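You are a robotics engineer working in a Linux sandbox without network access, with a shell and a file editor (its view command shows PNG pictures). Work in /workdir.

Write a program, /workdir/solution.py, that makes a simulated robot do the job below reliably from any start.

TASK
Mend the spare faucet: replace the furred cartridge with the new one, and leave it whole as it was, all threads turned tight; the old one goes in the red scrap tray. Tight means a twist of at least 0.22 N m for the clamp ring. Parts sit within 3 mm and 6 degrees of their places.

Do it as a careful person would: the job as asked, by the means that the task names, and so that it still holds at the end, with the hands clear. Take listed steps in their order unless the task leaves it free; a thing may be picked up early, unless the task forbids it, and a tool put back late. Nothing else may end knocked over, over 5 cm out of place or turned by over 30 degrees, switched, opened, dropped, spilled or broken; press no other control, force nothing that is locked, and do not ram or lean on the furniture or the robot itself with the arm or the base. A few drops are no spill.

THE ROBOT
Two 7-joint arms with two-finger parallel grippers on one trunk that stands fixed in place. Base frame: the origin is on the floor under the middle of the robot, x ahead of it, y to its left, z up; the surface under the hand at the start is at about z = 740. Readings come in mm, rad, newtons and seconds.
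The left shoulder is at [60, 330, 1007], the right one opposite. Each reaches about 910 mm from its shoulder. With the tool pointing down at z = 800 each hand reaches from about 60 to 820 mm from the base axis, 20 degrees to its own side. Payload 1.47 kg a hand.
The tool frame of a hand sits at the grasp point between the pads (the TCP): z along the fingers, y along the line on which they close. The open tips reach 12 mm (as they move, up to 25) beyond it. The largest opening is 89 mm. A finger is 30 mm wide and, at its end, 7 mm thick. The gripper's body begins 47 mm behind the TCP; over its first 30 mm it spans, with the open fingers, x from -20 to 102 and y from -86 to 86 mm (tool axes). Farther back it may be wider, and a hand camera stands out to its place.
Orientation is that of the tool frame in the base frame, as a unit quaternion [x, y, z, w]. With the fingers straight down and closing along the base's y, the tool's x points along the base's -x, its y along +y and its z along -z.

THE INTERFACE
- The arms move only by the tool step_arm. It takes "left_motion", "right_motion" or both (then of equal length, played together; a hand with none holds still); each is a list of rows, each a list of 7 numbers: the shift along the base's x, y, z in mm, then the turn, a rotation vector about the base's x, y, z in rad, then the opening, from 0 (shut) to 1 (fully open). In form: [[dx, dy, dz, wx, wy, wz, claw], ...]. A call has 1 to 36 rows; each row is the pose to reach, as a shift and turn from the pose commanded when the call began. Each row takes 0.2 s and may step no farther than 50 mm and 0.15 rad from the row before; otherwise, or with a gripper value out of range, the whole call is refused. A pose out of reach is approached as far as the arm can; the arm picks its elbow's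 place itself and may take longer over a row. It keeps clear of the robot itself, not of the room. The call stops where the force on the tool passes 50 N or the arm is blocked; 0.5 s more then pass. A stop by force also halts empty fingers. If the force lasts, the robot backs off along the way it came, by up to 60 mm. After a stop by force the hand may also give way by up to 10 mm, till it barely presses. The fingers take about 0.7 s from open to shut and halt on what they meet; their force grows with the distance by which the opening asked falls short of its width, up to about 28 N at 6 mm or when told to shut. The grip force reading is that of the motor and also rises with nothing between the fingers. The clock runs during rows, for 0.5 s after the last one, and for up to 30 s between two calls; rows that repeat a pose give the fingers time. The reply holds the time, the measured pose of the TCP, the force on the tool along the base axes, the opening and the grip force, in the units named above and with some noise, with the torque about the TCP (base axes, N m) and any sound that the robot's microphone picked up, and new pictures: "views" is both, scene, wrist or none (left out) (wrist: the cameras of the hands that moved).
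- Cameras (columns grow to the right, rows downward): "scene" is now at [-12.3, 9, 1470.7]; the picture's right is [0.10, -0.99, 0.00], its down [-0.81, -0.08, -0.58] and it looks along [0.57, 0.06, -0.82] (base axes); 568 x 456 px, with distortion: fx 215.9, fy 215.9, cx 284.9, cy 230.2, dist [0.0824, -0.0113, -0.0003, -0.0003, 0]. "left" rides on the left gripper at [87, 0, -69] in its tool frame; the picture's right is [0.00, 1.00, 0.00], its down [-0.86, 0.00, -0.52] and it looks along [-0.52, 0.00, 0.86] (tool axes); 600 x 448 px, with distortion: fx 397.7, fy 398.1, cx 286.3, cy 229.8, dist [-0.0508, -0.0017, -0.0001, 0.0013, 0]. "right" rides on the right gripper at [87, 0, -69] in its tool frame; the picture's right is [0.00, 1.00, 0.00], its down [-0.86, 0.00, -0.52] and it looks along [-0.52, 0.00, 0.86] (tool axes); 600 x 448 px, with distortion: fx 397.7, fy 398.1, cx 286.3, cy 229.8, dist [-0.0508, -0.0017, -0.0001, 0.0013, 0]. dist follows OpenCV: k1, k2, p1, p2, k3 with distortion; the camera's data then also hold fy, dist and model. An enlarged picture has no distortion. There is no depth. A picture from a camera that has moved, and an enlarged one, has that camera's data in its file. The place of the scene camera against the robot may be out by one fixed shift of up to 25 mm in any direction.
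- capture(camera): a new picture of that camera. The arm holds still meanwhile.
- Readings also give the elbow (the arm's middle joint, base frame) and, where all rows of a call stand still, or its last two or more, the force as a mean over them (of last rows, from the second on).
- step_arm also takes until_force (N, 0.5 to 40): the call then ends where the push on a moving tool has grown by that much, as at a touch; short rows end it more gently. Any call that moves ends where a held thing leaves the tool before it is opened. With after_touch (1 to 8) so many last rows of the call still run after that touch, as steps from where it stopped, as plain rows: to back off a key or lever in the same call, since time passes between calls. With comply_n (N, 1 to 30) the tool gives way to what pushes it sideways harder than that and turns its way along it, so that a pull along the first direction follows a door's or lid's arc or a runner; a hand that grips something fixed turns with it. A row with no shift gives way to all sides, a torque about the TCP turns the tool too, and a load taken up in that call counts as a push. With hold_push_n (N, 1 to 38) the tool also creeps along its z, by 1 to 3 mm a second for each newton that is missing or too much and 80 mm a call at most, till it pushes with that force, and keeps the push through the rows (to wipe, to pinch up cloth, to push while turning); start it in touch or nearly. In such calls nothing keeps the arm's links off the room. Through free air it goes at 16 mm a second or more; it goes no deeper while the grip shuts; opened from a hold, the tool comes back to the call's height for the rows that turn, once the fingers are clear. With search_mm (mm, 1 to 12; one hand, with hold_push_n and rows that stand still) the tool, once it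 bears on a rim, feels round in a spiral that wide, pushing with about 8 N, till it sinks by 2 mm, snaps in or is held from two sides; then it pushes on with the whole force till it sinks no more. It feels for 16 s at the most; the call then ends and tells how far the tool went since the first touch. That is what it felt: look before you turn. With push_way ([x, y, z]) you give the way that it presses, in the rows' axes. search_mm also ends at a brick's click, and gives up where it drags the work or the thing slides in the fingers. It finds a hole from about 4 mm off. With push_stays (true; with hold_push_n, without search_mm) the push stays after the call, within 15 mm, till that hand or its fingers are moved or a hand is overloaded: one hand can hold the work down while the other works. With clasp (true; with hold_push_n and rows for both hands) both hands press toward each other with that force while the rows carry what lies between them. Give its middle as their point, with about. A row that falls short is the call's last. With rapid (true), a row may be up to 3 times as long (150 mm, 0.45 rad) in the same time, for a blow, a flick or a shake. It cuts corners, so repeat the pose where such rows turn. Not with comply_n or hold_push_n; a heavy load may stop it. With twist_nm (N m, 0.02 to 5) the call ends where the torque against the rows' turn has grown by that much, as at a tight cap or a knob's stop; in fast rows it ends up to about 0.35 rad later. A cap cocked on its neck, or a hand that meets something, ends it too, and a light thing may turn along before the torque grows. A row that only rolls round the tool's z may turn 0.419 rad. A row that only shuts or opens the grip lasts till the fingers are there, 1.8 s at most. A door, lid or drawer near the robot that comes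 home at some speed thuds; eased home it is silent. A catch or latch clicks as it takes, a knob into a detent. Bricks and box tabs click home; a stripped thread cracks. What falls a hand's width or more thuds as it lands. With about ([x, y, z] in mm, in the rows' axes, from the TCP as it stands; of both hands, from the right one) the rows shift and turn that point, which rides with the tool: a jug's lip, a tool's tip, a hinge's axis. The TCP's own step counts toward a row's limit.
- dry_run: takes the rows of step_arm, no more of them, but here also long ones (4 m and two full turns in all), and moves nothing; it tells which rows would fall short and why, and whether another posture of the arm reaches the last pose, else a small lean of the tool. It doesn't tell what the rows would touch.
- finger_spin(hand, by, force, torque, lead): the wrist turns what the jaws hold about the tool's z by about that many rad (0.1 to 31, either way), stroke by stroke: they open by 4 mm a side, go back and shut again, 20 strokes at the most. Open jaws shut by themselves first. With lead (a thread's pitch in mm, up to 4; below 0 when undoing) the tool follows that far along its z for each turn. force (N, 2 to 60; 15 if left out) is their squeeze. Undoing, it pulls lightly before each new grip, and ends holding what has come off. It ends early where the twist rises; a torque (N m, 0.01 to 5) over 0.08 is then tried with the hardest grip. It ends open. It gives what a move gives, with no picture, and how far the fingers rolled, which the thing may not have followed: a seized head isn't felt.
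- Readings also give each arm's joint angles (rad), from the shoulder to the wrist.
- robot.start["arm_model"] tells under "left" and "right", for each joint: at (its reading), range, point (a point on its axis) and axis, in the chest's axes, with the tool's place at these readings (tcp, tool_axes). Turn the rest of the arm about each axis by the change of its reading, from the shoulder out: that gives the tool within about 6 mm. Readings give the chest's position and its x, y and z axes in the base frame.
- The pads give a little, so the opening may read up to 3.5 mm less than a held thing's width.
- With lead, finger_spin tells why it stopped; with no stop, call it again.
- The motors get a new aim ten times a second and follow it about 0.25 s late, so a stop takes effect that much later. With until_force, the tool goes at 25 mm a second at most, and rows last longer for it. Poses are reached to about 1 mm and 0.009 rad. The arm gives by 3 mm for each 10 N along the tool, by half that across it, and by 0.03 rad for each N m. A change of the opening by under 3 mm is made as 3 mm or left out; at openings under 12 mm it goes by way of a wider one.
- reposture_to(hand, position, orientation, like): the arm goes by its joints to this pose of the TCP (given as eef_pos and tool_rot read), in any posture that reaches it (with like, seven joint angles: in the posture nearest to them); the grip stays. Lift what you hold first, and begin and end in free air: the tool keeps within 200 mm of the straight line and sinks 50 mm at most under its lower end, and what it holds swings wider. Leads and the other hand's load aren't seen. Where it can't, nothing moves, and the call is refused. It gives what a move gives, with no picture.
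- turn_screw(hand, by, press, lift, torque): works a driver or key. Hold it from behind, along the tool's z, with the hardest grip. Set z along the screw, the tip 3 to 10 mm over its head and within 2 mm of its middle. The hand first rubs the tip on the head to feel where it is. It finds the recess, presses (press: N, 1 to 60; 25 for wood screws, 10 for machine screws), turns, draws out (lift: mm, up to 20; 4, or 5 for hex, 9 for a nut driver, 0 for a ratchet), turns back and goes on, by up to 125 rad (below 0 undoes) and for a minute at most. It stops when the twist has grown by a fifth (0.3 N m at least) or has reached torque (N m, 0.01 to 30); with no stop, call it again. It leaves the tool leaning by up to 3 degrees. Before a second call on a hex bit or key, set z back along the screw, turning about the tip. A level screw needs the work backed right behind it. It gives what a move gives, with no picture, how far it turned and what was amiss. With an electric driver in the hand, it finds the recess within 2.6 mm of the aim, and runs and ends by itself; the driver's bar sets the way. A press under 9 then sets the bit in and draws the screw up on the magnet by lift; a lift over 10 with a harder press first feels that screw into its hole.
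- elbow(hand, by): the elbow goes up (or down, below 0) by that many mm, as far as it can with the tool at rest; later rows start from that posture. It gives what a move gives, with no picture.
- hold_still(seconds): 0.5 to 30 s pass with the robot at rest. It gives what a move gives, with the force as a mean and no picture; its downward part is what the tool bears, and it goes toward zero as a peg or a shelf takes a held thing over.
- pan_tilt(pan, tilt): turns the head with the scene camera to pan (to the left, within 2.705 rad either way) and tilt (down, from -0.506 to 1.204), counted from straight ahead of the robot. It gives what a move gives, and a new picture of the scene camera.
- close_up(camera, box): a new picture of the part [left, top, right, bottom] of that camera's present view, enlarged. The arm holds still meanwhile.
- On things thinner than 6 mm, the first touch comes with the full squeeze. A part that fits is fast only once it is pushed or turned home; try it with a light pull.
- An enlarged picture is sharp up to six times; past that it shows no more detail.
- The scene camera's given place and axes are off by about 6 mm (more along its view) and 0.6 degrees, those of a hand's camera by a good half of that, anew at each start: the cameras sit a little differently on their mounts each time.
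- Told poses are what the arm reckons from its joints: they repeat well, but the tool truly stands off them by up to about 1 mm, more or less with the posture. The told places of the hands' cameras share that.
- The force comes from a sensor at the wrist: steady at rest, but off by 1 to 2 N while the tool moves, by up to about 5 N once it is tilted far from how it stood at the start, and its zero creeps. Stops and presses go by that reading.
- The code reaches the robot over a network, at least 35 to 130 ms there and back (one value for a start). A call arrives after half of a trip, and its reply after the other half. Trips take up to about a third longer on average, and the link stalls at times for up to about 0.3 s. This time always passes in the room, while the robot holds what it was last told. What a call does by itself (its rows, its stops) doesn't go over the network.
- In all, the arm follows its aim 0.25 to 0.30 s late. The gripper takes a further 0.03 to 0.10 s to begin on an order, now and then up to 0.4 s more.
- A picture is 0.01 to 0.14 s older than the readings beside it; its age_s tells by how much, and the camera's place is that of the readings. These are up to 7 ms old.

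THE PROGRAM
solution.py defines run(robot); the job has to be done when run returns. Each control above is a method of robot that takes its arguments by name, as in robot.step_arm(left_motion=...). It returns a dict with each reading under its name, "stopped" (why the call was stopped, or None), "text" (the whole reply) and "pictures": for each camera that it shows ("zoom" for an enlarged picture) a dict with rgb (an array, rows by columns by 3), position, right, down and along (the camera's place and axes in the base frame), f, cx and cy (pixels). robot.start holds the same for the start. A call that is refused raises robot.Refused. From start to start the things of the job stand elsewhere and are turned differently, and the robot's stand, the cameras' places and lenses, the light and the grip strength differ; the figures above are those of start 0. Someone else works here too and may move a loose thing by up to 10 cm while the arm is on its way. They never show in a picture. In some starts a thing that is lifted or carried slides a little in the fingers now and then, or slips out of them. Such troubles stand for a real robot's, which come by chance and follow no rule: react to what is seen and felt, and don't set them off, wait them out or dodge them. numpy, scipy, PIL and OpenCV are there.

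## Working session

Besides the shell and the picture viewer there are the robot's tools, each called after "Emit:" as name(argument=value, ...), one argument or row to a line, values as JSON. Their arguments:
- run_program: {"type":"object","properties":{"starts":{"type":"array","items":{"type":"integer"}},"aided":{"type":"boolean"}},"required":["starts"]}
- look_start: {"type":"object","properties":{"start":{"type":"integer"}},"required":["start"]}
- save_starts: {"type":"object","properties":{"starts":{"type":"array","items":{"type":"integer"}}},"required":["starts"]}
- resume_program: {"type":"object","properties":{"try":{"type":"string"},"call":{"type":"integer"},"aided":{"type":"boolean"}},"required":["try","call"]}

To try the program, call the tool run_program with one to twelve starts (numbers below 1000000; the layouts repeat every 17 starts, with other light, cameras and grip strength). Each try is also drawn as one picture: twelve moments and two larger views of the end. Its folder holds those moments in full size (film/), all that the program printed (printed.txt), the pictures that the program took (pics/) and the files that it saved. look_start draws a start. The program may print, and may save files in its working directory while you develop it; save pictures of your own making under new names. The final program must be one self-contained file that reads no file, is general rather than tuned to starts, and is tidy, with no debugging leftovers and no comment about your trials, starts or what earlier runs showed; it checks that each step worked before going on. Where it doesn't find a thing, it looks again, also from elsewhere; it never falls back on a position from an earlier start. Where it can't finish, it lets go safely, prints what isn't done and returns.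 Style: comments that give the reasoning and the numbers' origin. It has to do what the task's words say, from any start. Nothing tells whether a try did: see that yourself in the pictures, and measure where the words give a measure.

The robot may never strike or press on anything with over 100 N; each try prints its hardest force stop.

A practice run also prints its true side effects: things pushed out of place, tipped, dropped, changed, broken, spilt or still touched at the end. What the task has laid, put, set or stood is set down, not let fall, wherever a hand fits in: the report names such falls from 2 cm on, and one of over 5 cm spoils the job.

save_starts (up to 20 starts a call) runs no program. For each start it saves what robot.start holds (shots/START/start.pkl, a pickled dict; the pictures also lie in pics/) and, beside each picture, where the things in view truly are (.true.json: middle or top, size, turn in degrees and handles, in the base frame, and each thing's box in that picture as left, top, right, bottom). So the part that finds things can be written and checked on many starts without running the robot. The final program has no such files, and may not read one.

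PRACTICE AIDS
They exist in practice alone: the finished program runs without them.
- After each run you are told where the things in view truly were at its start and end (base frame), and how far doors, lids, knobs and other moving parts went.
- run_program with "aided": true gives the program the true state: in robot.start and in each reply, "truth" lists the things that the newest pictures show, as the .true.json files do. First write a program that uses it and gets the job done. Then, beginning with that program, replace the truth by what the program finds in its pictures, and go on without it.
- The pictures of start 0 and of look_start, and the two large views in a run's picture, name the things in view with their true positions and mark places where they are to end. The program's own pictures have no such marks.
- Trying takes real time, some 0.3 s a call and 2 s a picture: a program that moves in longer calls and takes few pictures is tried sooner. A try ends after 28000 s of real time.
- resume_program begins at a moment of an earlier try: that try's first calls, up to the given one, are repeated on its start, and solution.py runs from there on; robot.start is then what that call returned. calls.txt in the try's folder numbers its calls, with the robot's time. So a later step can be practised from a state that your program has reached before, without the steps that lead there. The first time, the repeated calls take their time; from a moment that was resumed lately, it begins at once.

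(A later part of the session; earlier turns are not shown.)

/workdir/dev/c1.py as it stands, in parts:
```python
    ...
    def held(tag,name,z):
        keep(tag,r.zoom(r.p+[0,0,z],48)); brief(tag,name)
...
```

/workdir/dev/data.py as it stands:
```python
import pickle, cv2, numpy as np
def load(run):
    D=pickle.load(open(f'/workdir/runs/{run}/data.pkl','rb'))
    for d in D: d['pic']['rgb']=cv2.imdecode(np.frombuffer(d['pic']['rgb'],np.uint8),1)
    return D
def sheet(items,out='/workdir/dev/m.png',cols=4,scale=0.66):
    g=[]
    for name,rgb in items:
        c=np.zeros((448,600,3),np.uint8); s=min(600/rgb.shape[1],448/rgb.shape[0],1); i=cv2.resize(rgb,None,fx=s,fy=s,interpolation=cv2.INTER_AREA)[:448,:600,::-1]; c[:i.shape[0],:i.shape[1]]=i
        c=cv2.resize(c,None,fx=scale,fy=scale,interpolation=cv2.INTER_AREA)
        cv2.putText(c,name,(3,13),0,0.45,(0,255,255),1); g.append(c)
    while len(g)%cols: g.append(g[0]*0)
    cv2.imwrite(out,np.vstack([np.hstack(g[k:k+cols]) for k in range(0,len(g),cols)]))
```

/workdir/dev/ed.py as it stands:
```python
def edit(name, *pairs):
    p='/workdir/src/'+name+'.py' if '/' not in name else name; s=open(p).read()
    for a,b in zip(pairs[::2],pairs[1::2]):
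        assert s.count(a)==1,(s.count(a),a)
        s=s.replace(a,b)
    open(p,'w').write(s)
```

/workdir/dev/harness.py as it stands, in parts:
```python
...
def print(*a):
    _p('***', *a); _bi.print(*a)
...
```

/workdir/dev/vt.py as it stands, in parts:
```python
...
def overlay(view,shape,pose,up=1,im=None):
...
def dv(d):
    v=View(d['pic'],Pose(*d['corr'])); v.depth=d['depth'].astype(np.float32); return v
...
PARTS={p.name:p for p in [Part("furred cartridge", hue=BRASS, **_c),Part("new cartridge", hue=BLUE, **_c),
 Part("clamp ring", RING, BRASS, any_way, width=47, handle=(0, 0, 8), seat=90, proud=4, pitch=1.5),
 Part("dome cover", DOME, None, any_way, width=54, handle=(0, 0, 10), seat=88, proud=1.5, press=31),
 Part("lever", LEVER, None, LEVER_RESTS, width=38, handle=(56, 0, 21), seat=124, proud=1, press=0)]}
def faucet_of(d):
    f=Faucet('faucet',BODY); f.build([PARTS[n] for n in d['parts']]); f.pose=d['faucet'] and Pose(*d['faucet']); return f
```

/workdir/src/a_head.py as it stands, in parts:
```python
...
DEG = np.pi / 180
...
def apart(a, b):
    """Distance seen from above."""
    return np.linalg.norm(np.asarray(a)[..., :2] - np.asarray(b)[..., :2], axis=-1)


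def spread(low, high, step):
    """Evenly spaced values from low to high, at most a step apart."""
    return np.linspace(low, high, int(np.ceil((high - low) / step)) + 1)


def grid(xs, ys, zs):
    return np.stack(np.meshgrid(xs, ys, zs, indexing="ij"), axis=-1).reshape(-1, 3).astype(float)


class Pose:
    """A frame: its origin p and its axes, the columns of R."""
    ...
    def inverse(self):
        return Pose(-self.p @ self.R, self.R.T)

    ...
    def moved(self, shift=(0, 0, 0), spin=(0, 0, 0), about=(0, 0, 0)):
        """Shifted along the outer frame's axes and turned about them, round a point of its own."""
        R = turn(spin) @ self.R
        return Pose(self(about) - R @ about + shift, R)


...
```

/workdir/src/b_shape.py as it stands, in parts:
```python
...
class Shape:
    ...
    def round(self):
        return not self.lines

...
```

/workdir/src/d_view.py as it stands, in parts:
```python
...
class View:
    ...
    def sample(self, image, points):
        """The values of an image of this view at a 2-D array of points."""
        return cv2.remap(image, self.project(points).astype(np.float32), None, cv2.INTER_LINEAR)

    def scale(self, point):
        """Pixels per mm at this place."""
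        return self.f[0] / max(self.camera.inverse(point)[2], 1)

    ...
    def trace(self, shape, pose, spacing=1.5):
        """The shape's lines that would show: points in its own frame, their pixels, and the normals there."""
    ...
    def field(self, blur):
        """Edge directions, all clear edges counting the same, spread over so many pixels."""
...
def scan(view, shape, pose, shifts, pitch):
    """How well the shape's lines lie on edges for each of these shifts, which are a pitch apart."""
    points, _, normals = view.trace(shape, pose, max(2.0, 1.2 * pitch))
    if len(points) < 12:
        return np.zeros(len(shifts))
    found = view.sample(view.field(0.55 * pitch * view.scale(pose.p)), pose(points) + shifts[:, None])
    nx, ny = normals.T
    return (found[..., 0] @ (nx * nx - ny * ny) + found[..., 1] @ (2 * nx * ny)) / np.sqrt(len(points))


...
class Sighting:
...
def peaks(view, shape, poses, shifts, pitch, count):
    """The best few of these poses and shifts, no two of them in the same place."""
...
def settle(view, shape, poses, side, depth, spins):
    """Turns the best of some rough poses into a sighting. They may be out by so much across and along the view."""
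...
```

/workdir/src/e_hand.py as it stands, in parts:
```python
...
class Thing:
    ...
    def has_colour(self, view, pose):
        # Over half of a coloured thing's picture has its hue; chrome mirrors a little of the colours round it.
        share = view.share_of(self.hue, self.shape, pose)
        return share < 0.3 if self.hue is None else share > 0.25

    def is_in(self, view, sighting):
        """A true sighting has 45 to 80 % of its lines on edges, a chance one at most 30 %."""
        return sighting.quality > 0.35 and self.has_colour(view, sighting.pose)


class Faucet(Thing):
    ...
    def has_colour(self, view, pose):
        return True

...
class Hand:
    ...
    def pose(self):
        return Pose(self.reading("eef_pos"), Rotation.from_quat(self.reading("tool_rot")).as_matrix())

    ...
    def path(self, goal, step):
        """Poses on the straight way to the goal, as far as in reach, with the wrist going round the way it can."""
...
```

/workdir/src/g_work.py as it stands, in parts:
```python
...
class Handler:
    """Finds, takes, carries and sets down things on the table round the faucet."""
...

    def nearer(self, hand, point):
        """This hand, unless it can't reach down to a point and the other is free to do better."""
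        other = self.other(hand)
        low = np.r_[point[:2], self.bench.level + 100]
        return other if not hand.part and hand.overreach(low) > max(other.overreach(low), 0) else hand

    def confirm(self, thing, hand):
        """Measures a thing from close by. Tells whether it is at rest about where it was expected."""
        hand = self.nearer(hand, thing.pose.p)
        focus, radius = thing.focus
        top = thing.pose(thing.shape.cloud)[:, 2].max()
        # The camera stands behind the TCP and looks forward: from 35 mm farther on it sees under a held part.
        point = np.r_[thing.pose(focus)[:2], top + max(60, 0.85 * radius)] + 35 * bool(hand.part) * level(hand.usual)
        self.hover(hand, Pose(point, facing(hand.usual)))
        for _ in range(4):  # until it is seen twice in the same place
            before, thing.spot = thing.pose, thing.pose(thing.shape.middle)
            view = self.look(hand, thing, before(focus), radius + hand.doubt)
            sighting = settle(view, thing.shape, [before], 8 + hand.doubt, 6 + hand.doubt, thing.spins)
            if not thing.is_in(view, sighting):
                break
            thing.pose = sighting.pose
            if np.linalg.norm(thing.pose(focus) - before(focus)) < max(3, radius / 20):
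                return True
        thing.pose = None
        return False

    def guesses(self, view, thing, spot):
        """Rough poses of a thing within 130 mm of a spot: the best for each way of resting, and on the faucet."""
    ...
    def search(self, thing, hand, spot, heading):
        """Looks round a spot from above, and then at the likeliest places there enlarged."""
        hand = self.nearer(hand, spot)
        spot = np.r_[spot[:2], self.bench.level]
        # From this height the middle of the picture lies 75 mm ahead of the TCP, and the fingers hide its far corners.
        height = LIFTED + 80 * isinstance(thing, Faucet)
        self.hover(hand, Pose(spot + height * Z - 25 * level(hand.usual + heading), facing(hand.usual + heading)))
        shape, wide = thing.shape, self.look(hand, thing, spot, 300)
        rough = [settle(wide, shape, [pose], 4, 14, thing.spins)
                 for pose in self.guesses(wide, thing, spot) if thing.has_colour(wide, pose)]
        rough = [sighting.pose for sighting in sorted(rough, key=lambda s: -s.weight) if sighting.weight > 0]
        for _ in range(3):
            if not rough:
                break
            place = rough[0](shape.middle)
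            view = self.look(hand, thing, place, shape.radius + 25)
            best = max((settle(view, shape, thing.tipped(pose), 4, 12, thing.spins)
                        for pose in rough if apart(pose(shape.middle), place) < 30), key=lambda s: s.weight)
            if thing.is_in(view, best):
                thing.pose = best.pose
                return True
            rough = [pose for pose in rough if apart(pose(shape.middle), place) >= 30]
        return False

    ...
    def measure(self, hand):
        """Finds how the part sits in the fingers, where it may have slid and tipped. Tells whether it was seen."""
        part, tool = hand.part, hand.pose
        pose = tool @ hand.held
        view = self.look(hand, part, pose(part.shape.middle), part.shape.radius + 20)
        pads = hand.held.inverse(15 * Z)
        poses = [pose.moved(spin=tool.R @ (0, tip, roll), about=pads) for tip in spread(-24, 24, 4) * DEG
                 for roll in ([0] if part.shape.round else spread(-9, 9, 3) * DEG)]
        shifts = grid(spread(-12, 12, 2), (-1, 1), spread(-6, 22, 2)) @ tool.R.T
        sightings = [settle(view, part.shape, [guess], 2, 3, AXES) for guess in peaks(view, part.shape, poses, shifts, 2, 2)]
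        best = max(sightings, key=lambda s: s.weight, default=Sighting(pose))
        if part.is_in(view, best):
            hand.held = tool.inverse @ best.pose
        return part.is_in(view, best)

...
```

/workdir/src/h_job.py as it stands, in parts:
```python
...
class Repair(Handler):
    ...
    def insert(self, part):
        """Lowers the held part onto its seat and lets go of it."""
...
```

```bash
cd /workdir; for s in 13 9; do echo == $s; awk -F'[][]' '$2>320' runs/024_start$s/log.txt | cut -c1-180; done; grep -h "inspect\|insert\|reach" runs/024_start1[14]/log.txt
```

```text
== 13
[324] set_down left at [682.1 264.2 836.5] cpu 0.2
[329] confirm scrap tray True [682.4 263.7 738.8] err [ 0.4 -0.3 -1.2] yaw 0.2 q [ 0.3  0.6 -0.3] 0.97/326 cpu 0.1
[330] confirm furred cartridge True [682.9 264.3 743.5] err [-0.1  0.2 -0.5] tilt 0.1/0 q [ 0.3  0.6 -0.3] 0.68/362 cpu 0.1
[340] confirm new cartridge True [ 566.9 -294.2  744.2] err [-0.1  0.1  0.2] tilt 0.4/0 q [ 0.8  0.3 -0.8] 0.75/360 cpu 0.1
[346] grip right new cartridge at [ 567.1 -293.7  807.7] hd -90 lean 0 w 24.8 spare 22 cpu 0.1
[354] confirm faucet True [676.  -83.1 739.4] err [-0.2 -1.1 -0.6] tilt 0.0/0 yaw 0.3 q [ 0.7  0.8 -0.6] 0.88/702 cpu 0.2
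[356] measure new cartridge False tcp-in-part [ 0.2  0.  63.5] lean 0.7 err [-0.7 -0.  -0.6] tilt 0.1/0 0.28/333!c0.56 0.28/333!c0.56 cpu 0.1
[356] *** Setback: the new cartridge has shifted in the fingers
[371] measure new cartridge True tcp-in-part [ 0.2  0.4 63.1] lean 0.8 err [-0.7 -1.  -0.3] tilt 0.3/1 0.69/234 0.69/234 cpu 0.1
[378] set_down right at [509.9 149.6 832.8] cpu 0.2
[396] confirm new cartridge True [510.3 149.8 739.7] err [-0.7 -0.9 -0.3] tilt 0.4/0 q [0.6 0.8 0.3] 0.78/362 cpu 0.1
[401] grip right new cartridge at [510.1 149.9 802.6] hd -105 lean 0 w 24.8 spare 22 cpu 0.1
[411] confirm faucet True [675.9 -82.6 739.3] err [-0.3 -0.6 -0.7] tilt 0.0/0 yaw 0.3 q [0.2 0.7 0.2] 0.88/704 cpu 0.2
[412] measure new cartridge True tcp-in-part [ 1.1  4.6 64.7] lean 3.6 err [-0.5 -3.3 -2.3] tilt 4.1/1 0.38/225 0.38/225 cpu 0.1
[423]    STOP stopped in row 3 (right hand): it sank and bears again, or is held from two sides; the commanded pose is now the measured one
[424] insert new cartridge off seat [ 1.1  0.3 -1.4] cpu 0.4
[429] confirm new cartridge True [676.1 -82.6 806.6] err [-0.9 -0.5  0.6] tilt 0.1/0 q [0.2 0.8 0.2] 0.76/292 cpu 0.1
[429] inspect new cartridge off [-0.1  0.2  1.3] tilt 0.1 yaw 0.0 cpu 0.1
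[433] confirm clamp ring True [ 509.7 -149.6  740.7] err [-0.2 -0.6  0.7] tilt 0.2/0 q [0.1 0.3 0.3] 0.71/269 cpu 0.1
[441] grip right clamp ring at [ 509.8 -149.5  766.3] hd -90 lean 0 w 47.4 spare 22 cpu 0.1
[450] confirm faucet True [675.9 -82.8 739.7] err [-0.3 -0.8 -0.3] tilt 0.0/0 yaw 0.2 q [0.2 0.7 0.3] 0.78/1062 cpu 0.3
[451] measure clamp ring True tcp-in-part [-0.5  0.5 26.8] lean 0.5 err [-0.5 -0.2  0.4] tilt 0.3/0 0.60/246 0.60/246 cpu 0.2
[462] insert clamp ring off seat [-0.9 -0.5  4.4] cpu 0.5
[522] tighten wrist -0.635 cpu 0.1
[527] confirm clamp ring True [676.1 -82.  830.6] err [-1.  -0.   0.6] tilt 0.3/0 q [0.2 0.8 0.3] 0.67/166 cpu 0.1
[527] inspect clamp ring off [-0.8  0.2  1. ] tilt 0.3 yaw -0.0 cpu 0.1
[531] confirm dome cover True [509.9 -19.8 739.7] err [-0.1 -0.8  0.2] tilt 0.1/0 q [0.3 0.4 0.4] 0.69/262 cpu 0.1
[540] grip right dome cover at [510.  -19.8 763.4] hd -90 lean 0 w 54.0 spare 22 cpu 0.1
[547]     step_arm ['heard: thud']
[547]    STOP stopped in row 12 (right hand): the held thing left the tool; the commanded pose is now the measured one
[547] *** Setback: the dome cover slipped out of the fingers
[568] confirm faucet True [676.1 -82.7 739.4] err [-0.1 -0.7 -0.6] tilt 0.0/0 yaw 0.3 q [0.3 0.7 0.1] 0.73/945 cpu 0.3
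[571] search dome cover at [508.7 -19.9] 0 True err [ 0.2 -1.4 -1.6] tilt 0.7/0 0.72/256 cpu 1.5
[574] confirm dome cover True [504.8 -20.8 739.4] err [-0.2 -0.8 -0.1] tilt 0.1/0 q [0.4 0.4 0.2] 0.72/262 cpu 0.1
[583] grip right dome cover at [504.7 -21.1 763.2] hd -135 lean 0 w 53.6 spare 22 cpu 0.1
[593] confirm faucet True [675.8 -82.9 739.4] err [-0.4 -0.9 -0.6] tilt 0.0/0 yaw 0.2 q [0.2 0.7 0.1] 0.74/936 cpu 0.3
[594] measure dome cover True tcp-in-part [ 0.2  0.  23.4] lean 0.2 err [-0.6 -0.6 -0.5] tilt 0.1/0 0.61/244 0.61/244 cpu 0.2
[606] insert dome cover off seat [-0.2  0.4  1.9] cpu 0.6
[614]     step_arm ['heard: snap']
[618] press dome cover [677.8 -83.4 942.2] cpu 0.0
[622] confirm dome cover True [676.1 -82.8 828.4] err [-0.9 -0.8 -0.1] tilt 0.1/0 q [0.3 0.7 0.1] 0.79/198 cpu 0.1
[622] inspect dome cover off [-0.1  0.3  1. ] tilt 0.1 yaw 0.0 cpu 0.1
[628] confirm lever True [579.8 103.9 739.6] err [-0.6 -1.1 -0.5] tilt 0.1/0 yaw 1.1 q [0.5 0.8 0.2] 0.83/388 cpu 0.2
[637] grip right lever at [579.8 103.7 766.2] hd -89 lean 0 w 37.7 spare 22 cpu 0.0
[647] confirm faucet True [676.1 -82.8 739.7] err [-0.1 -0.8 -0.3] tilt 0.0/0 yaw 0.2 q [0.2 0.7 0.2] 0.72/984 cpu 0.3
[649] measure lever True tcp-in-part [-0.   0.2 26.8] lean 0.4 err [-0.4 -0.  -0.6] tilt 0.2/0 yaw -0.3 0.66/240 0.66/240 cpu 0.6
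[674] insert lever off seat [-0.  -0.6  0.7] cpu 1.0
[682]     step_arm ['heard: snap']
[687] press lever [675.9 -83.  975.5] cpu 0.0
[691] confirm lever True [675.9 -82.7 863.6] err [-0.7 -0.7 -0.3] tilt 0.1/0 yaw -0.3 q [0.2 0.7 0.2] 0.79/354 cpu 0.2
[691] inspect lever off [-0.1 -0.2 -0. ] tilt 0.1 yaw -0.5 cpu 0.2
[699] confirm scrap tray True [683.6 266.7 736.1] err [ 1.6  2.7 -3.9] yaw 0.4 q [ 0.4  0.6 -0.3] 0.75/326 cpu 0.2
[700] confirm furred cartridge True [683.  264.3 743.8] err [-0.   0.2 -0.2] tilt 0.2/0 q [ 0.4  0.6 -0.3] 0.66/361 cpu 0.1
[706] END cpu 40.657526437
== 9
[323] confirm scrap tray True [631.5 257.2 739.1] err [ 1.5  0.2 -0.9] yaw -0.2 q [ 0.5  0.5 -0.5] 0.95/326 cpu 0.1
[324] confirm furred cartridge True [631.8 259.8 744.5] err [0.7 0.8 0.5] tilt 0.2/0 q [ 0.5  0.5 -0.5] 0.69/361 cpu 0.1
[337] confirm new cartridge True [ 689.3 -341.2  744.9] err [0.4 1.1 0.9] tilt 0.4/0 q [ 0.1  0.6 -0.1] 0.78/361 cpu 0.1
[343] grip right new cartridge at [ 689.1 -341.4  808.1] hd -90 lean 0 w 24.7 spare 22 cpu 0.1
[352] confirm faucet True [662.  -60.7 740.4] err [0.3 1.3 0.4] tilt 0.0/0 yaw -0.5 q [ 0.4  0.7 -0. ] 0.87/708 cpu 0.2
[353] measure new cartridge True tcp-in-part [-0.4  0.1 63.9] lean 0.4 err [0.1 1.3 0.9] tilt 0.3/1 0.67/237 0.67/237 cpu 0.1
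[362] insert new cartridge off seat [ 0.3 -0.4 -0.4] cpu 0.3
[366] confirm new cartridge True [661.4 -60.1 807. ] err [0.4 0.8 1. ] tilt 0.1/0 q [ 0.4  0.7 -0. ] 0.75/291 cpu 0.1
[366] inspect new cartridge off [-0.6 -0.6  0.6] tilt 0.1 yaw 0.0 cpu 0.1
[370] confirm clamp ring True [599.7  89.3 740.4] err [-0.2  0.4  0.4] tilt 1.1/0 q [0.6 0.9 0. ] 0.66/266 cpu 0.1
[380] *** Setback: the fingers shut to 0 mm instead of 47
[405] confirm clamp ring False   q [ 0.7  0.9 -0.1] 0.16/255!c0.00 cpu 0.1
[410] confirm faucet True [661.8 -60.9 739.9] err [ 0.1  1.1 -0.1] tilt 0.0/0 yaw -0.4 q [ 0.5  0.7 -0.1] 0.65/1019 cpu 0.2
[412] search clamp ring at [599.8  89.4] 0 True err [ 2.  -1.  -1.7] tilt 18.2/0 0.56/209 cpu 0.8
[422] confirm clamp ring True [637.6 132.1 740.5] err [1.4 1.1 0.5] tilt 1.2/0 q [ 0.3 -0.7 -0.6] 0.65/272 cpu 0.1
[432] grip left clamp ring at [637.9 132.8 765.6] hd 60 lean 0 w 46.0 spare 22 cpu 0.1
[440] measure clamp ring True tcp-in-part [ 0.4  1.5 24.4] lean 0.4 err [1.1 1.1 0.7] tilt 1.4/1 0.69/221 0.69/221 cpu 0.2
[449] set_down left at [489.5 -78.5 795. ] cpu 0.2
[464] confirm clamp ring True [490.2 -79.5 741.3] err [0.2 1.5 1.3] tilt 0.2/0 q [ 0.6  0.3 -0.1] 0.65/267 cpu 0.1
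[473] grip right clamp ring at [490.1 -79.3 766.4] hd -105 lean 0 w 47.1 spare 22 cpu 0.1
[482] confirm faucet True [662.2 -60.5 740.1] err [0.5 1.5 0.1] tilt 0.0/0 yaw -0.5 q [ 0.5  0.7 -0.2] 0.64/1058 cpu 0.3
[484] measure clamp ring True tcp-in-part [ 0.7  1.  26. ] lean 0.7 err [ 0.   0.5 -0. ] tilt 0.7/0 0.59/239 0.59/239 cpu 0.2
[494] insert clamp ring off seat [ 0.2 -0.1  5. ] cpu 0.5
[555] tighten wrist -0.644 cpu 0.1
[560] confirm clamp ring True [662.2 -59.6 831.3] err [0.2 2.3 1.3] tilt 0.7/0 q [ 0.5  0.7 -0.1] 0.64/170 cpu 0.1
[560] inspect clamp ring off [-0.9  0.   1.3] tilt 0.7 yaw -0.0 cpu 0.1
[565] confirm dome cover True [ 510.1 -189.9  740.5] err [0.1 0.1 1. ] tilt 0.1/0 q [ 0.5  0.2 -0.2] 0.73/262 cpu 0.1
[573] grip right dome cover at [ 510.1 -190.1  763.9] hd -90 lean 0 w 54.3 spare 22 cpu 0.1
[583] confirm faucet True [661.8 -60.5 740. ] err [ 0.1  1.5 -0. ] tilt 0.0/0 yaw -0.5 q [ 0.4  0.6 -0.1] 0.63/933 cpu 0.3
[584] measure dome cover True tcp-in-part [ 0.8 -0.6 23.4] lean 0.5 err [-0.1  1.2  0.3] tilt 0.5/0 0.62/249 0.62/249 cpu 0.2
[596] insert dome cover off seat [-0.6  1.   1.9] cpu 0.6
[603]     step_arm ['heard: snap']
[608] press dome cover [664.4 -60.  943.4] cpu 0.0
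[612] confirm dome cover True [662.6 -60.5 829.6] err [0.6 1.6 1.1] tilt 0.2/0 q [ 0.5  0.7 -0.1] 0.83/197 cpu 0.1
[612] inspect dome cover off [-0.1  0.8  1.6] tilt 0.2 yaw -0.0 cpu 0.1
[616] confirm lever True [529.5  87.4 740.2] err [-0.   1.5  0.3] tilt 0.2/0 yaw -0.2 q [ 0.7  0.6 -0.1] 0.79/388 0.79/388 cpu 0.3
[624] grip right lever at [529.8  87.4 766.8] hd -89 lean 0 w 37.6 spare 22 cpu 0.0
[634] confirm faucet True [661.9 -60.9 739.8] err [ 0.2  1.1 -0.2] tilt 0.0/0 yaw -0.5 q [ 0.4  0.7 -0.1] 0.62/977 cpu 0.3
[636] measure lever True tcp-in-part [ 0.  -0.4 26.2] lean 0.5 err [-0.5  0.5 -0.1] tilt 0.5/0 yaw -1.0 0.71/248 0.71/248 cpu 0.7
[644] insert lever off seat [-0.4  0.1  2. ] cpu 1.1
[653]     step_arm ['heard: snap']
[657] press lever [661.4 -61.1 976.4] cpu 0.0
[661] confirm lever True [662.1 -61.  864.3] err [-0.4  1.1  0.4] tilt 0.2/0 yaw -1.1 q [ 0.4  0.7 -0.1] 0.80/346 cpu 0.2
[661] inspect lever off [0.1 0.2 0.5] tilt 0.2 yaw 0.4 cpu 0.2
[673] confirm scrap tray True [630.2 259.8 736.9] err [ 0.2  2.8 -3.1] yaw -0.0 q [ 0.2  0.5 -0.1] 0.73/326 cpu 0.2
[674] confirm furred cartridge True [631.6 259.6 744.5] err [0.5 0.5 0.5] tilt 0.2/0 q [ 0.2  0.4 -0.1] 0.70/361 cpu 0.1
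[678] END cpu 35.701933374
[378] insert new cartridge off seat [-0.1  0.1 -0.7] cpu 0.3
[383] inspect new cartridge off [-0.9  0.1  0.7] tilt 0.2 yaw -0.0 cpu 0.1
[417] insert clamp ring off seat [-0.4 -0.4  7.3] cpu 0.4
[485] inspect clamp ring off [-0.8 -0.   2.2] tilt 1.0 yaw 0.0 cpu 0.1
[523] insert dome cover off seat [ 0.  -0.2  1.9] cpu 0.6
[539] inspect dome cover off [-0.1 -0.2  1.1] tilt 0.2 yaw 0.0 cpu 0.1
[572] insert lever off seat [-0.5  0.1  2.2] cpu 1.1
[588] inspect lever off [-0.2 -0.   0.9] tilt 0.1 yaw -0.6 cpu 0.2
[363] insert new cartridge off seat [-0.5  0.3  1.3] cpu 0.4
[368] inspect new cartridge off [-0.6 -0.1  1. ] tilt 0.1 yaw 0.0 cpu 0.1
[402] insert clamp ring off seat [-1.1 -0.1  6.6] cpu 0.4
[465] inspect clamp ring off [-0.9 -0.3  1.9] tilt 0.9 yaw -0.0 cpu 0.1
[501] insert dome cover off seat [-0.9 -0.2  2.3] cpu 0.5
[514] inspect dome cover off [-0.8  0.   0.5] tilt 0.3 yaw 0.0 cpu 0.1
[546] insert lever off seat [-0.1 -0.2  1.1] cpu 1.1
[562] inspect lever off [ 0.1 -0.1  0.2] tilt 0.2 yaw 0.1 cpu 0.2
```

View /workdir/runs/024_start13/film.png

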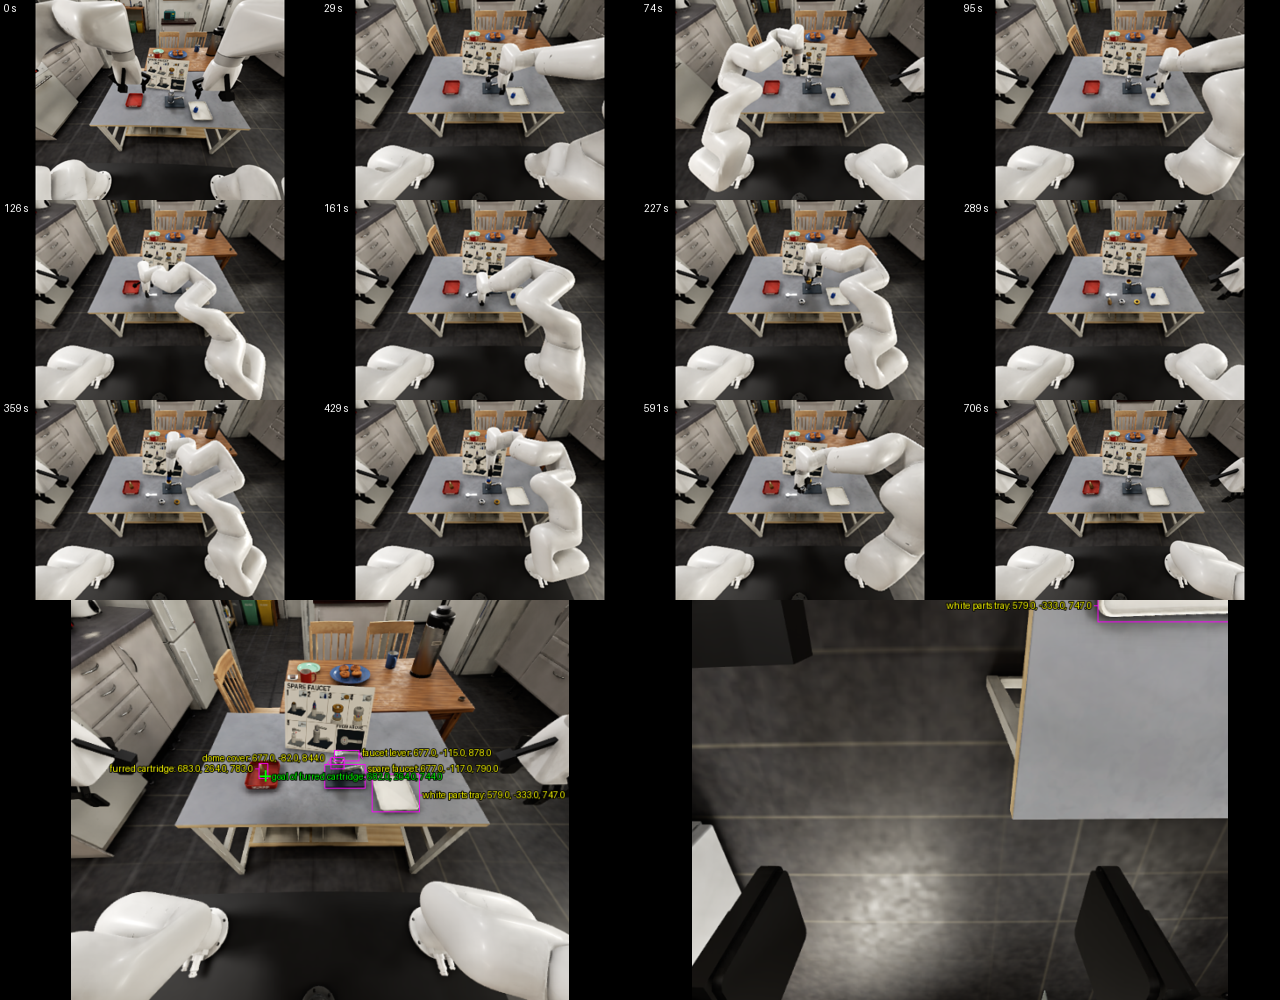

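```bash
cd /workdir; grep -h -A1 "tighten" runs/024*/log.txt runs/023*/log.txt | cut -c1-130; cat > dev/t16.py <<'E'
from vt import *
D=load('024_start13'); it=[]
for d in D:
    if d['name']=='new cartridge' and d['tag']=='measure':
        v=dv(d); part=PARTS[d['name']]; pose=Pose(*d['prior']); tool=Pose(*d['tool']); held=tool.inverse@pose
        pads = held.inverse(15 * Z)
        poses = [pose.moved(spin=tool.R @ (0, tip, 0), about=pads) for tip in spread(-24, 24, 4) * DEG]
        shifts = grid(spread(-12, 12, 2), (-1, 1), spread(-6, 22, 2)) @ tool.R.T
        s=settle(v,part.shape,[pose],2,3,AXES); it.append((f"prior {s.quality:.2f}",overlay(v,part.shape,s.pose,1)))
        for g in peaks(v, part.shape, poses, shifts, 2, 2):
            s=settle(v,part.shape,[g],2,3,AXES); print(d['t'],pose.inverse(g.p),g.tilt/DEG,s.quality,s.count)
            it.append((f"{d['t']:.0f} {s.quality:.2f}",overlay(v,part.shape,s.pose,1)))
sheet(it,cols=3,scale=0.9)
E
cd dev; python3 t16.py
```

```text
[480] tighten wrist -0.489 cpu 0.1
[485] confirm clamp ring True [631.1  28.5 831. ] err [1.  0.5 1. ] tilt 1.0/0 q [0.5 0.8 0.1] 0.62/169 cpu 0.1
--
[522] tighten wrist -0.635 cpu 0.1
[527] confirm clamp ring True [676.1 -82.  830.6] err [-1.  -0.   0.6] tilt 0.3/0 q [0.2 0.8 0.3] 0.67/166 cpu 0.1
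--
[460] tighten wrist -0.728 cpu 0.1
[465] confirm clamp ring True [605.2  -7.5 831.1] err [0.3 0.5 1.1] tilt 0.9/0 q [ 0.9  0.7 -0.6] 0.65/170 cpu 0.1
--
[555] tighten wrist -0.644 cpu 0.1
[560] confirm clamp ring True [662.2 -59.6 831.3] err [0.2 2.3 1.3] tilt 0.7/0 q [ 0.5  0.7 -0.1] 0.64/170 cpu 0.1
--
[449] tighten wrist -0.426 cpu 0.1
[454] confirm clamp ring True [ 617.4 -126.   832.1] err [0.4 2.9 2.1] tilt 0.6/0 q [0.3 0.5 0.1] 0.66/170 cpu 0.1
--
[477] tighten wrist -0.56 cpu 0.1
[481] confirm clamp ring True [604.9  -7.7 831.3] err [0.8 0.4 1.3] tilt 1.5/0 q [ 0.7  0.6 -0.2] 0.65/167 cpu 0.1
--
[454] tighten wrist -0.796 cpu 0.1
[458] confirm clamp ring True [461.2 -64.2 831.8] err [0.2 0.7 1.8] tilt 0.7/0 q [0.3 0.1 0.3] 0.65/168 cpu 0.1
--
[490] tighten wrist -0.644 cpu 0.1
[494] confirm clamp ring True [482.2  -2.4 831.9] err [0.2 1.5 1.9] tilt 0.4/0 q [ 0.7  0.3 -0.1] 0.60/167 cpu 0.1
355.5 [  0.91  10.15 -11.88] 0.06709242537662628 0.2824391278682223 333
355.5 [  0.92   7.64 -21.85] 4.0646494391025305 0.22412855193783676 305
370.7 [-0.98 -2.58 -3.96] 4.068360295871558 0.688697277641695 234
370.7 [-0.98 -2.01 -0.02] 0.19130702444142408 0.6885559058597063 234
412.1 [-1.64 -2.3  -3.9 ] 4.0929366580178925 0.3799188384627622 225
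412.1 [ 3.93 11.44 -7.92] 0.12228379952265715 0.25902875675194326 332
```

View /workdir/dev/m.png

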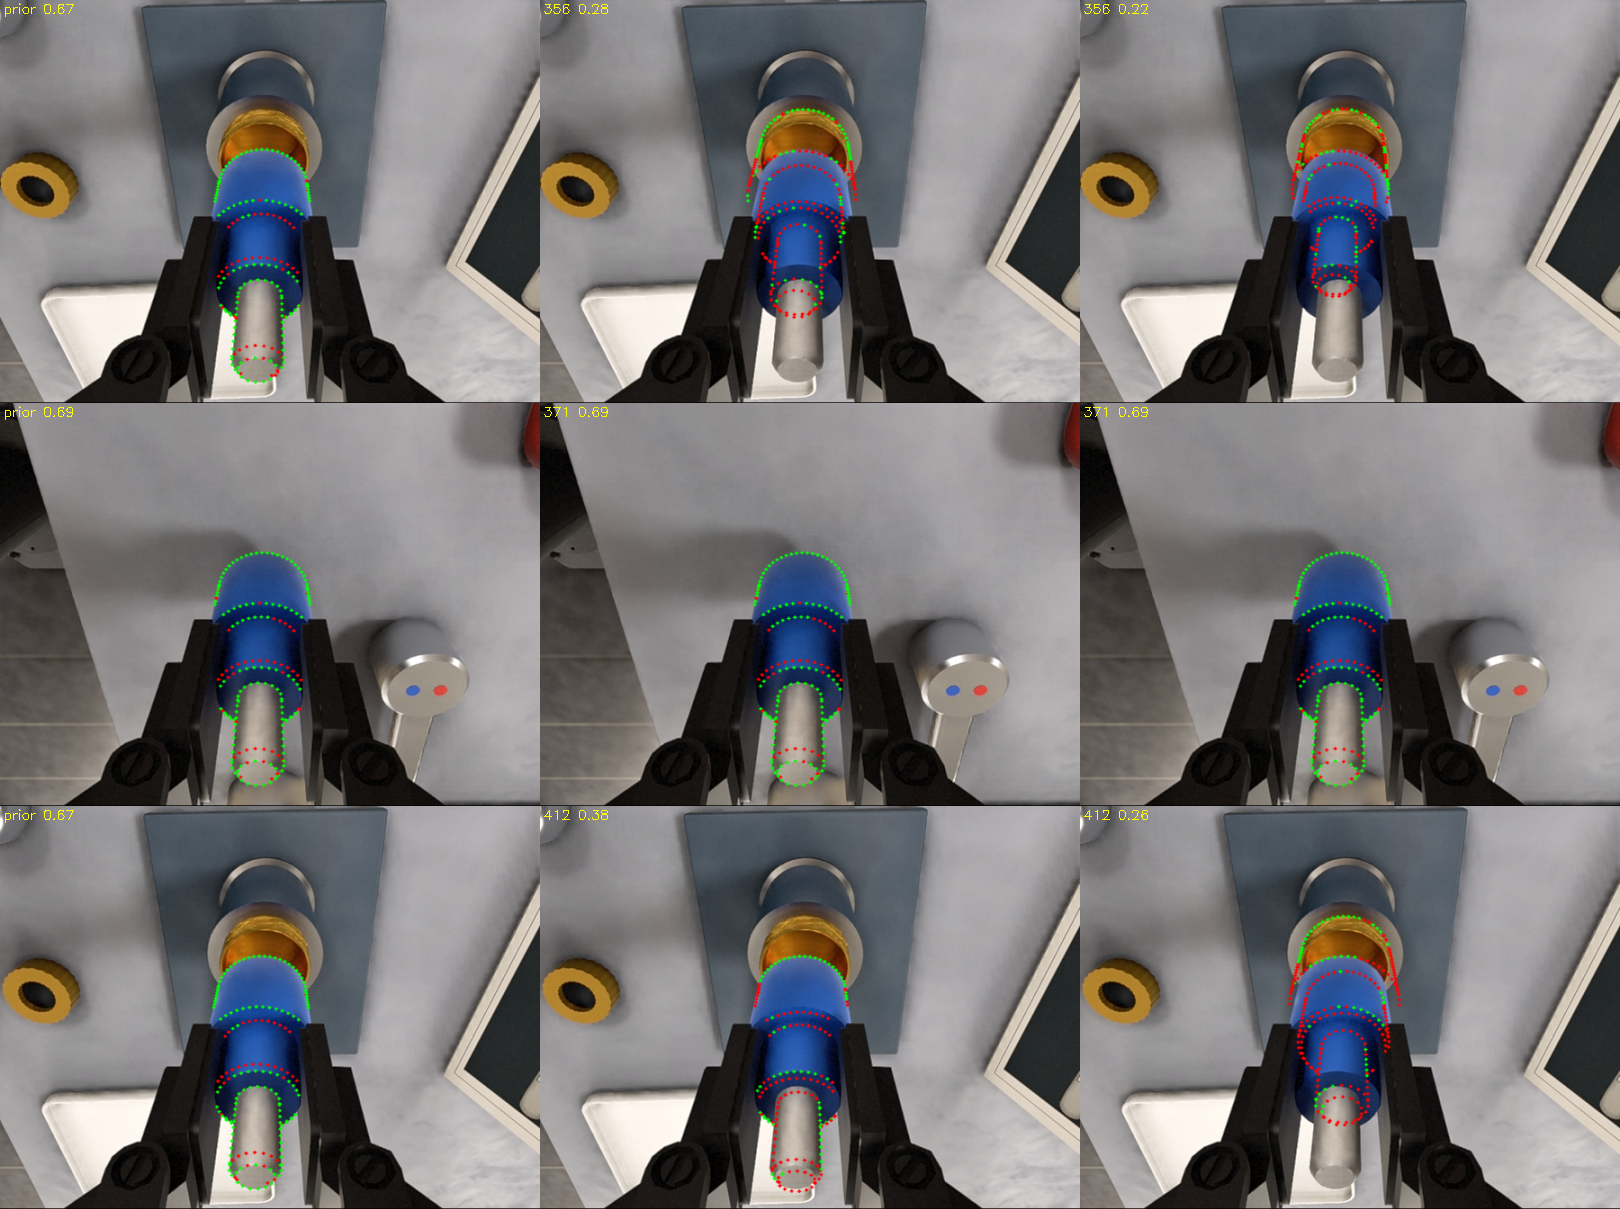

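```bash
cd /workdir; cat > dev/t17.py <<'E'
from vt import *
import time, sys
def make(dedupe, balance, neg=1.0):
    def scan(view, shape, pose, shifts, pitch):
        points, pixels, normals = view.trace(shape, pose, max(1.5, 0.7 * pitch) if dedupe else max(2.0,1.2*pitch))
        if len(points) < 12: return np.zeros(len(shifts))
        blur = 0.55 * pitch * view.scale(pose(shape.middle) if dedupe else pose.p)
        if dedupe:
            _, k = np.unique(pixels // (dedupe * blur), axis=0, return_index=True); points, normals = points[k], normals[k]
        nx, ny = normals.T
        d = np.c_[nx * nx - ny * ny, 2 * nx * ny]
        w = np.ones(len(d))
        if balance: w = (np.maximum(d @ d.T, 0) ** 4).mean(axis=1) ** -balance
        found = view.sample(view.field(blur), pose(points) + shifts[:, None])
        return found.reshape(len(shifts), -1) @ (d * w[:, None]).ravel().astype(np.float32) / np.linalg.norm(w)
    return scan
VAR={'old':make(0,0),'ded':make(2,0),'ded+b.5':make(2,.5),'ded+b1':make(2,1)}
class H: pass
def cases(runs):
    for r in runs:
        D=load(r)
        for i,d in enumerate(D):
            if d['tag']=='search' and d['name'] in PARTS and (i==0 or D[i-1]['tag']!='search' or d['t']-D[i-1]['t']>0.5):
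                t=d['truth'].get(_N.get(d['name'],d['name']))
                if t and apart(t['centre'],d['point'])<125 and d['name']!='new cartridge': yield r,d,t
_N = {'lever': 'faucet lever'}
if __name__=='__main__':
  for r,d,t in cases(sys.argv[1:]):
    part=PARTS[d['name']]; h=H(); h.faucet=faucet_of(d); wide=dv(d); out=[]
    for name,f in VAR.items():
        globals()['scan']=f
        import vt; vt.scan=f
        t0=time.process_time()
        S=sorted([settle(wide,part.shape,[p],4,14,AXES) for p in Handler.guesses(h,wide,part,d['point']) if part.has_colour(wide,p)],key=lambda s:-s.weight)
        ok=[k for k,s in enumerate(S) if apart(s.pose(part.shape.middle),t['centre'])<8 and abs(s.pose.tilt/DEG-t['tilt'])<25]
        out.append(f"{name}: rank {ok[0] if ok else '-'} q {S[ok[0]].quality if ok else 0:.2f} best-false {max([s.weight for k,s in enumerate(S) if k not in ok],default=0):.1f} ({time.process_time()-t0:.1f}s)")
    print(r,d['name'],round(d['t']),t['tilt'],' | '.join(out),flush=True)
E
cd dev; python3 t17.py 021_start4 023_start4 024_start13 024_start9 2>&1 | grep -v Warn
```

```text
023_start4 lever 164 89 old: rank - q 0.00 best-false 3.4 (11.3s) | ded: rank - q 0.00 best-false 1.5 (9.3s) | ded+b.5: rank - q 0.00 best-false 1.7 (9.1s) | ded+b1: rank 0 q 0.39 best-false 3.1 (9.3s)
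  rise = np.arctan2(up, across) - np.sign(up) * np.arccos(rounding / np.hypot(across, up))
024_start13 dome cover 571 0 old: rank 0 q 0.51 best-false 1.2 (1.4s) | ded: rank 0 q 0.49 best-false 1.7 (0.8s) | ded+b.5: rank 0 q 0.49 best-false 1.7 (0.9s) | ded+b1: rank 0 q 0.49 best-false 1.7 (0.9s)
024_start9 clamp ring 412 0 old: rank 0 q 0.76 best-false 6.3 (0.9s) | ded: rank 0 q 0.76 best-false 6.3 (0.5s) | ded+b.5: rank 0 q 0.76 best-false 6.3 (0.5s) | ded+b1: rank 0 q 0.76 best-false 6.3 (0.5s)
```

```bash
cd /workdir; cat > /tmp/p3.py <<'E'
import sys; sys.path.insert(0,'dev')
from ed import edit
edit('b_shape','np.arccos(rounding / np.hypot(across, up))','np.arccos(np.minimum(rounding / np.hypot(across, up), 1))')
edit('d_view',
'''    points, _, normals = view.trace(shape, pose, max(2.0, 1.2 * pitch))
    if len(points) < 12:
        return np.zeros(len(shifts))
    found = view.sample(view.field(0.55 * pitch * view.scale(pose.p)), pose(points) + shifts[:, None])
    nx, ny = normals.T
    return (found[..., 0] @ (nx * nx - ny * ny) + found[..., 1] @ (2 * nx * ny)) / np.sqrt(len(points))
''','''    points, pixels, normals = view.trace(shape, pose, max(1.5, 0.7 * pitch))
    if len(points) < 12:
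        return np.zeros(len(shifts))
    blur = 0.55 * pitch * view.scale(pose(shape.middle))
    single = np.unique(pixels // (2 * blur), axis=0, return_index=True)[1]  # lines that fall together count once
    nx, ny = normals[single].T
    ways = np.c_[nx * nx - ny * ny, 2 * nx * ny]
    # All directions have an equal say, or any long straight edge would draw a slim shape to it.
    weights = 1 / (np.maximum(ways @ ways.T, 0) ** 4).mean(axis=1, keepdims=True)
    found = view.sample(view.field(blur), pose(points[single]) + shifts[:, None])
    return found.reshape(len(shifts), -1) @ (ways * weights).ravel() / np.linalg.norm(weights)
''')
edit('g_work',
'''        sightings = [settle(view, part.shape, [guess], 2, 3, AXES) for guess in peaks(view, part.shape, poses, shifts, 2, 2)]
        best = max(sightings, key=lambda s: s.weight, default=Sighting(pose))
''','''        guesses = [pose] + peaks(view, part.shape, poses, shifts, 2, 5)
        best = max((settle(view, part.shape, [guess], 2, 3, AXES) for guess in guesses), key=lambda s: s.weight)
''',
'''    def nearer(self, hand, point):''','''    def may_lie(self, hand, thing, pose):
        """Nothing lies under the table or behind the leaflet, whose print has lines enough to suggest it."""
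        x, y, _ = self.leaflet.pose.inverse(pose(thing.shape.middle)) if self.leaflet.pose else -X
        return pose(thing.shape.cloud)[:, 2].min() > self.bench.level - 12 - 2 * hand.doubt and (x < 0 or abs(y) > 220)

    def nearer(self, hand, point):''',
'''            if not thing.is_in(view, sighting):
                break
''','''            if not thing.is_in(view, sighting) or not self.may_lie(hand, thing, sighting.pose):
                break
''',
'''                 for pose in self.guesses(wide, thing, spot) if thing.has_colour(wide, pose)]
''','''                 for pose in self.guesses(wide, thing, spot)
                 if thing.has_colour(wide, pose) and self.may_lie(hand, thing, pose)]
''')
E
python3 /tmp/p3.py; cat > dev/t18.py <<'E'
# regression: every confirm / measure view again with the present code
from vt import *
import sys, collections
_N = {'lever': 'faucet lever','faucet':'spare faucet'}
for r in sys.argv[1:]:
    bad=[]; n=0
    for d in load(r):
        t=d['truth'].get(_N.get(d['name'],d['name']))
        if d['tag'] not in('confirm','measure') or not t or 'centre' not in t or d['name']=='scrap tray': continue
        th=PARTS.get(d['name']) or faucet_of(d); v=dv(d); pose=Pose(*d['prior'])
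        m=np.array([35,0,50.]) if d['name']=='faucet' else th.shape.middle
        if np.linalg.norm(pose(m)-t['centre'])>12: continue
        if d['tag']=='confirm':
            k=10*(not d['corr'][0].any()); s=settle(v,th.shape,[pose.moved(np.random.default_rng(n).uniform(-5,5,3)*(1,1,.5))],8+k,6+k,th.spins)
        else:
            tool=Pose(*d['tool']); pads=(tool.inverse@pose).inverse(15*Z); pose=pose.moved(tool.R@(3,0,-5),spin=tool.R@(0,6*DEG,0),about=pads)
            poses = [pose.moved(spin=tool.R @ (0, tip, roll), about=pads) for tip in spread(-24, 24, 4) * DEG for roll in ([0] if th.shape.round else spread(-9, 9, 3) * DEG)]
            shifts = grid(spread(-12, 12, 2), (-1, 1), spread(-6, 22, 2)) @ tool.R.T
            s=max((settle(v,th.shape,[g],2,3,AXES) for g in peaks(v,th.shape,poses,shifts,2,5)),key=lambda s:s.weight)
        e=s.pose(m)-t['centre']; n+=1
        if (np.abs(e).max()>3 and d['corr'][0].any()) or s.quality<.48 or abs(s.pose.tilt/DEG-t['tilt'])>2.5: bad.append(f"   {d['tag']} {d['name']} t{d['t']:.0f} err {e} q {s.quality:.2f} tilt {s.pose.tilt/DEG:.1f}/{t['tilt']}")
    print(r,n,len(bad)); print('\n'.join(bad),flush=True)
E
cd dev; nproc; for r in 024_start13 024_start9 024_start11 024_start14 023_start7 023_start12 023_start16 021_start4; do OMP_NUM_THREADS=1 python3 t18.py $r > /tmp/o_$r.txt 2>&1 & done; wait; cat /tmp/o_0*.txt
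```

```text
2
021_start4 60 3
   confirm dome cover t586 err [ -1.36   2.57 -12.59] q 0.73 tilt 1.6/0
   confirm dome cover t586 err [-2.88  2.52 -8.14] q 0.78 tilt 4.0/0
   confirm dome cover t775 err [-1.06 -4.79 -5.77] q 0.69 tilt 2.3/0
023_start12 52 0

023_start16 81 2
   measure lever t1250 err [-0.88  3.91 -4.69] q 0.56 tilt 4.0/0
   measure lever t1282 err [-0.45  3.72 -5.05] q 0.54 tilt 4.4/1
023_start7 64 0

024_start11 39 0

024_start13 44 0

024_start14 39 0

024_start9 43 0
```

```bash
cd /workdir; grep "^\[5[78]\|^\[77" runs/021_start4/log.txt | cut -c1-170; grep "^\[12[58]" runs/023_start16/log.txt | cut -c1-170;  cat > dev/t19.py <<'E'
from vt import *
it=[]
for d in load('023_start16'):
    if d['tag']=='measure' and abs(d['t']-1250)<2:
        th=PARTS[d['name']]; v=dv(d); pose=Pose(*d['prior']); t=d['truth']['faucet lever']
        s=settle(v,th.shape,[pose],2,3,AXES); print('prior',s.quality,s.count,s.pose(th.shape.middle)-t['centre']); it.append(('prior',overlay(v,th.shape,s.pose)))
        tool=Pose(*d['tool']); pads=(tool.inverse@pose).inverse(15*Z); pose=pose.moved(tool.R@(3,0,-5),spin=tool.R@(0,6*DEG,0),about=pads)
        poses = [pose.moved(spin=tool.R @ (0, tip, roll), about=pads) for tip in spread(-24, 24, 4) * DEG for roll in ([0] if th.shape.round else spread(-9, 9, 3) * DEG)]
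        shifts = grid(spread(-12, 12, 2), (-1, 1), spread(-6, 22, 2)) @ tool.R.T
        for g in peaks(v,th.shape,poses,shifts,2,5):
            s=settle(v,th.shape,[g],2,3,AXES); print(g(th.shape.middle)-t['centre'],round(g.tilt/DEG),'->',round(s.quality,2),s.count,s.pose(th.shape.middle)-t['centre'],round(s.pose.tilt/DEG,1)); it.append((f'{s.quality:.2f}',overlay(v,th.shape,s.pose)))
sheet(it,cols=3,scale=0.9)
E
cd dev; python3 t19.py
```

```text
[579] tighten wrist -0.794 cpu 0.1
[583] confirm clamp ring True [603.3 -26.9 831.9] err [-0.8  1.2  1.9] tilt 0.3/0 0.67/168 cpu 0.1
[584] confirm faucet True [602.8 -27.5 740. ] err [-1.8 -0.2  0. ] tilt 0.0/0 yaw 0.2 0.71/783 cpu 0.3
[584] inspect clamp ring off [-0.5  0.5  1.9] tilt 0.3 yaw -0.2 cpu 0.4
[586]     step_arm ['right hand out of reach, approached as far as the arm can: row 2 (row 2: joint 1 at its end (1 is at the shoulder); short by 8.0 mm and 0.0 rad)']
[586]     step_arm ['right hand out of reach, approached as far as the arm can: row 1 (row 1: joint 1 at its end (1 is at the shoulder); short by 19.0 mm and 0.0 rad)']
[586] confirm dome cover True [578.3 132.6 737.5] err [-2.4  2.8 -2. ] tilt 2.8/0 0.71/45 0.75/46 cpu 0.2
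[588]     step_arm ['right hand out of reach, approached as far as the arm can: row 1 (row 1: joint 1 at its end (1 is at the shoulder); short by 35.0 mm and 0.0 rad)']
[589]     step_arm ['right hand out of reach, approached as far as the arm can: row 1 (row 1: joint 1 at its end (1 is at the shoulder); short by 19.0 mm and 0.0 rad)']
[775] confirm dome cover True [603.2 -27.7 828.9] err [-0.8  0.3  0.4] tilt 0.3/0 0.73/197 cpu 0.1
[1250] measure lever True tcp-in-part [ 2.6  0.2 29. ] lean 4.0 err [-0.8  3.2 -4.2] tilt 3.9/0 yaw -0.7 0.52/272 0.52/272 cpu 0.7
[1258] set_down right at [570.1  90.6 797.9] cpu 0.8
[1282] measure lever True tcp-in-part [ 1.8  0.8 31.8] lean 4.0 err [-0.5  3.7 -5.1] tilt 4.4/1 yaw -0.3 0.54/272 0.54/272 cpu 0.7
prior 0.696845016085603 257 [-0.19 -0.83 -0.07]
[-0.11  8.23 -8.83] 6 -> 0.56 272 [-0.88  3.91 -4.69] 4.0
[-0.03  2.21 -2.5 ] 2 -> 0.49 270 [-0.87  1.97 -3.67] 4.1
[-1.68 -3.66  3.84] 2 -> 0.55 256 [-1.41 -0.84 -0.01] 0.3
[-0.09  8.79 -5.44] 14 -> 0.46 270 [ -0.07   9.81 -10.55] 7.3
[-0.04  4.8  -1.44] 14 -> 0.45 304 [-1.16  2.19  1.13] 10.7
```

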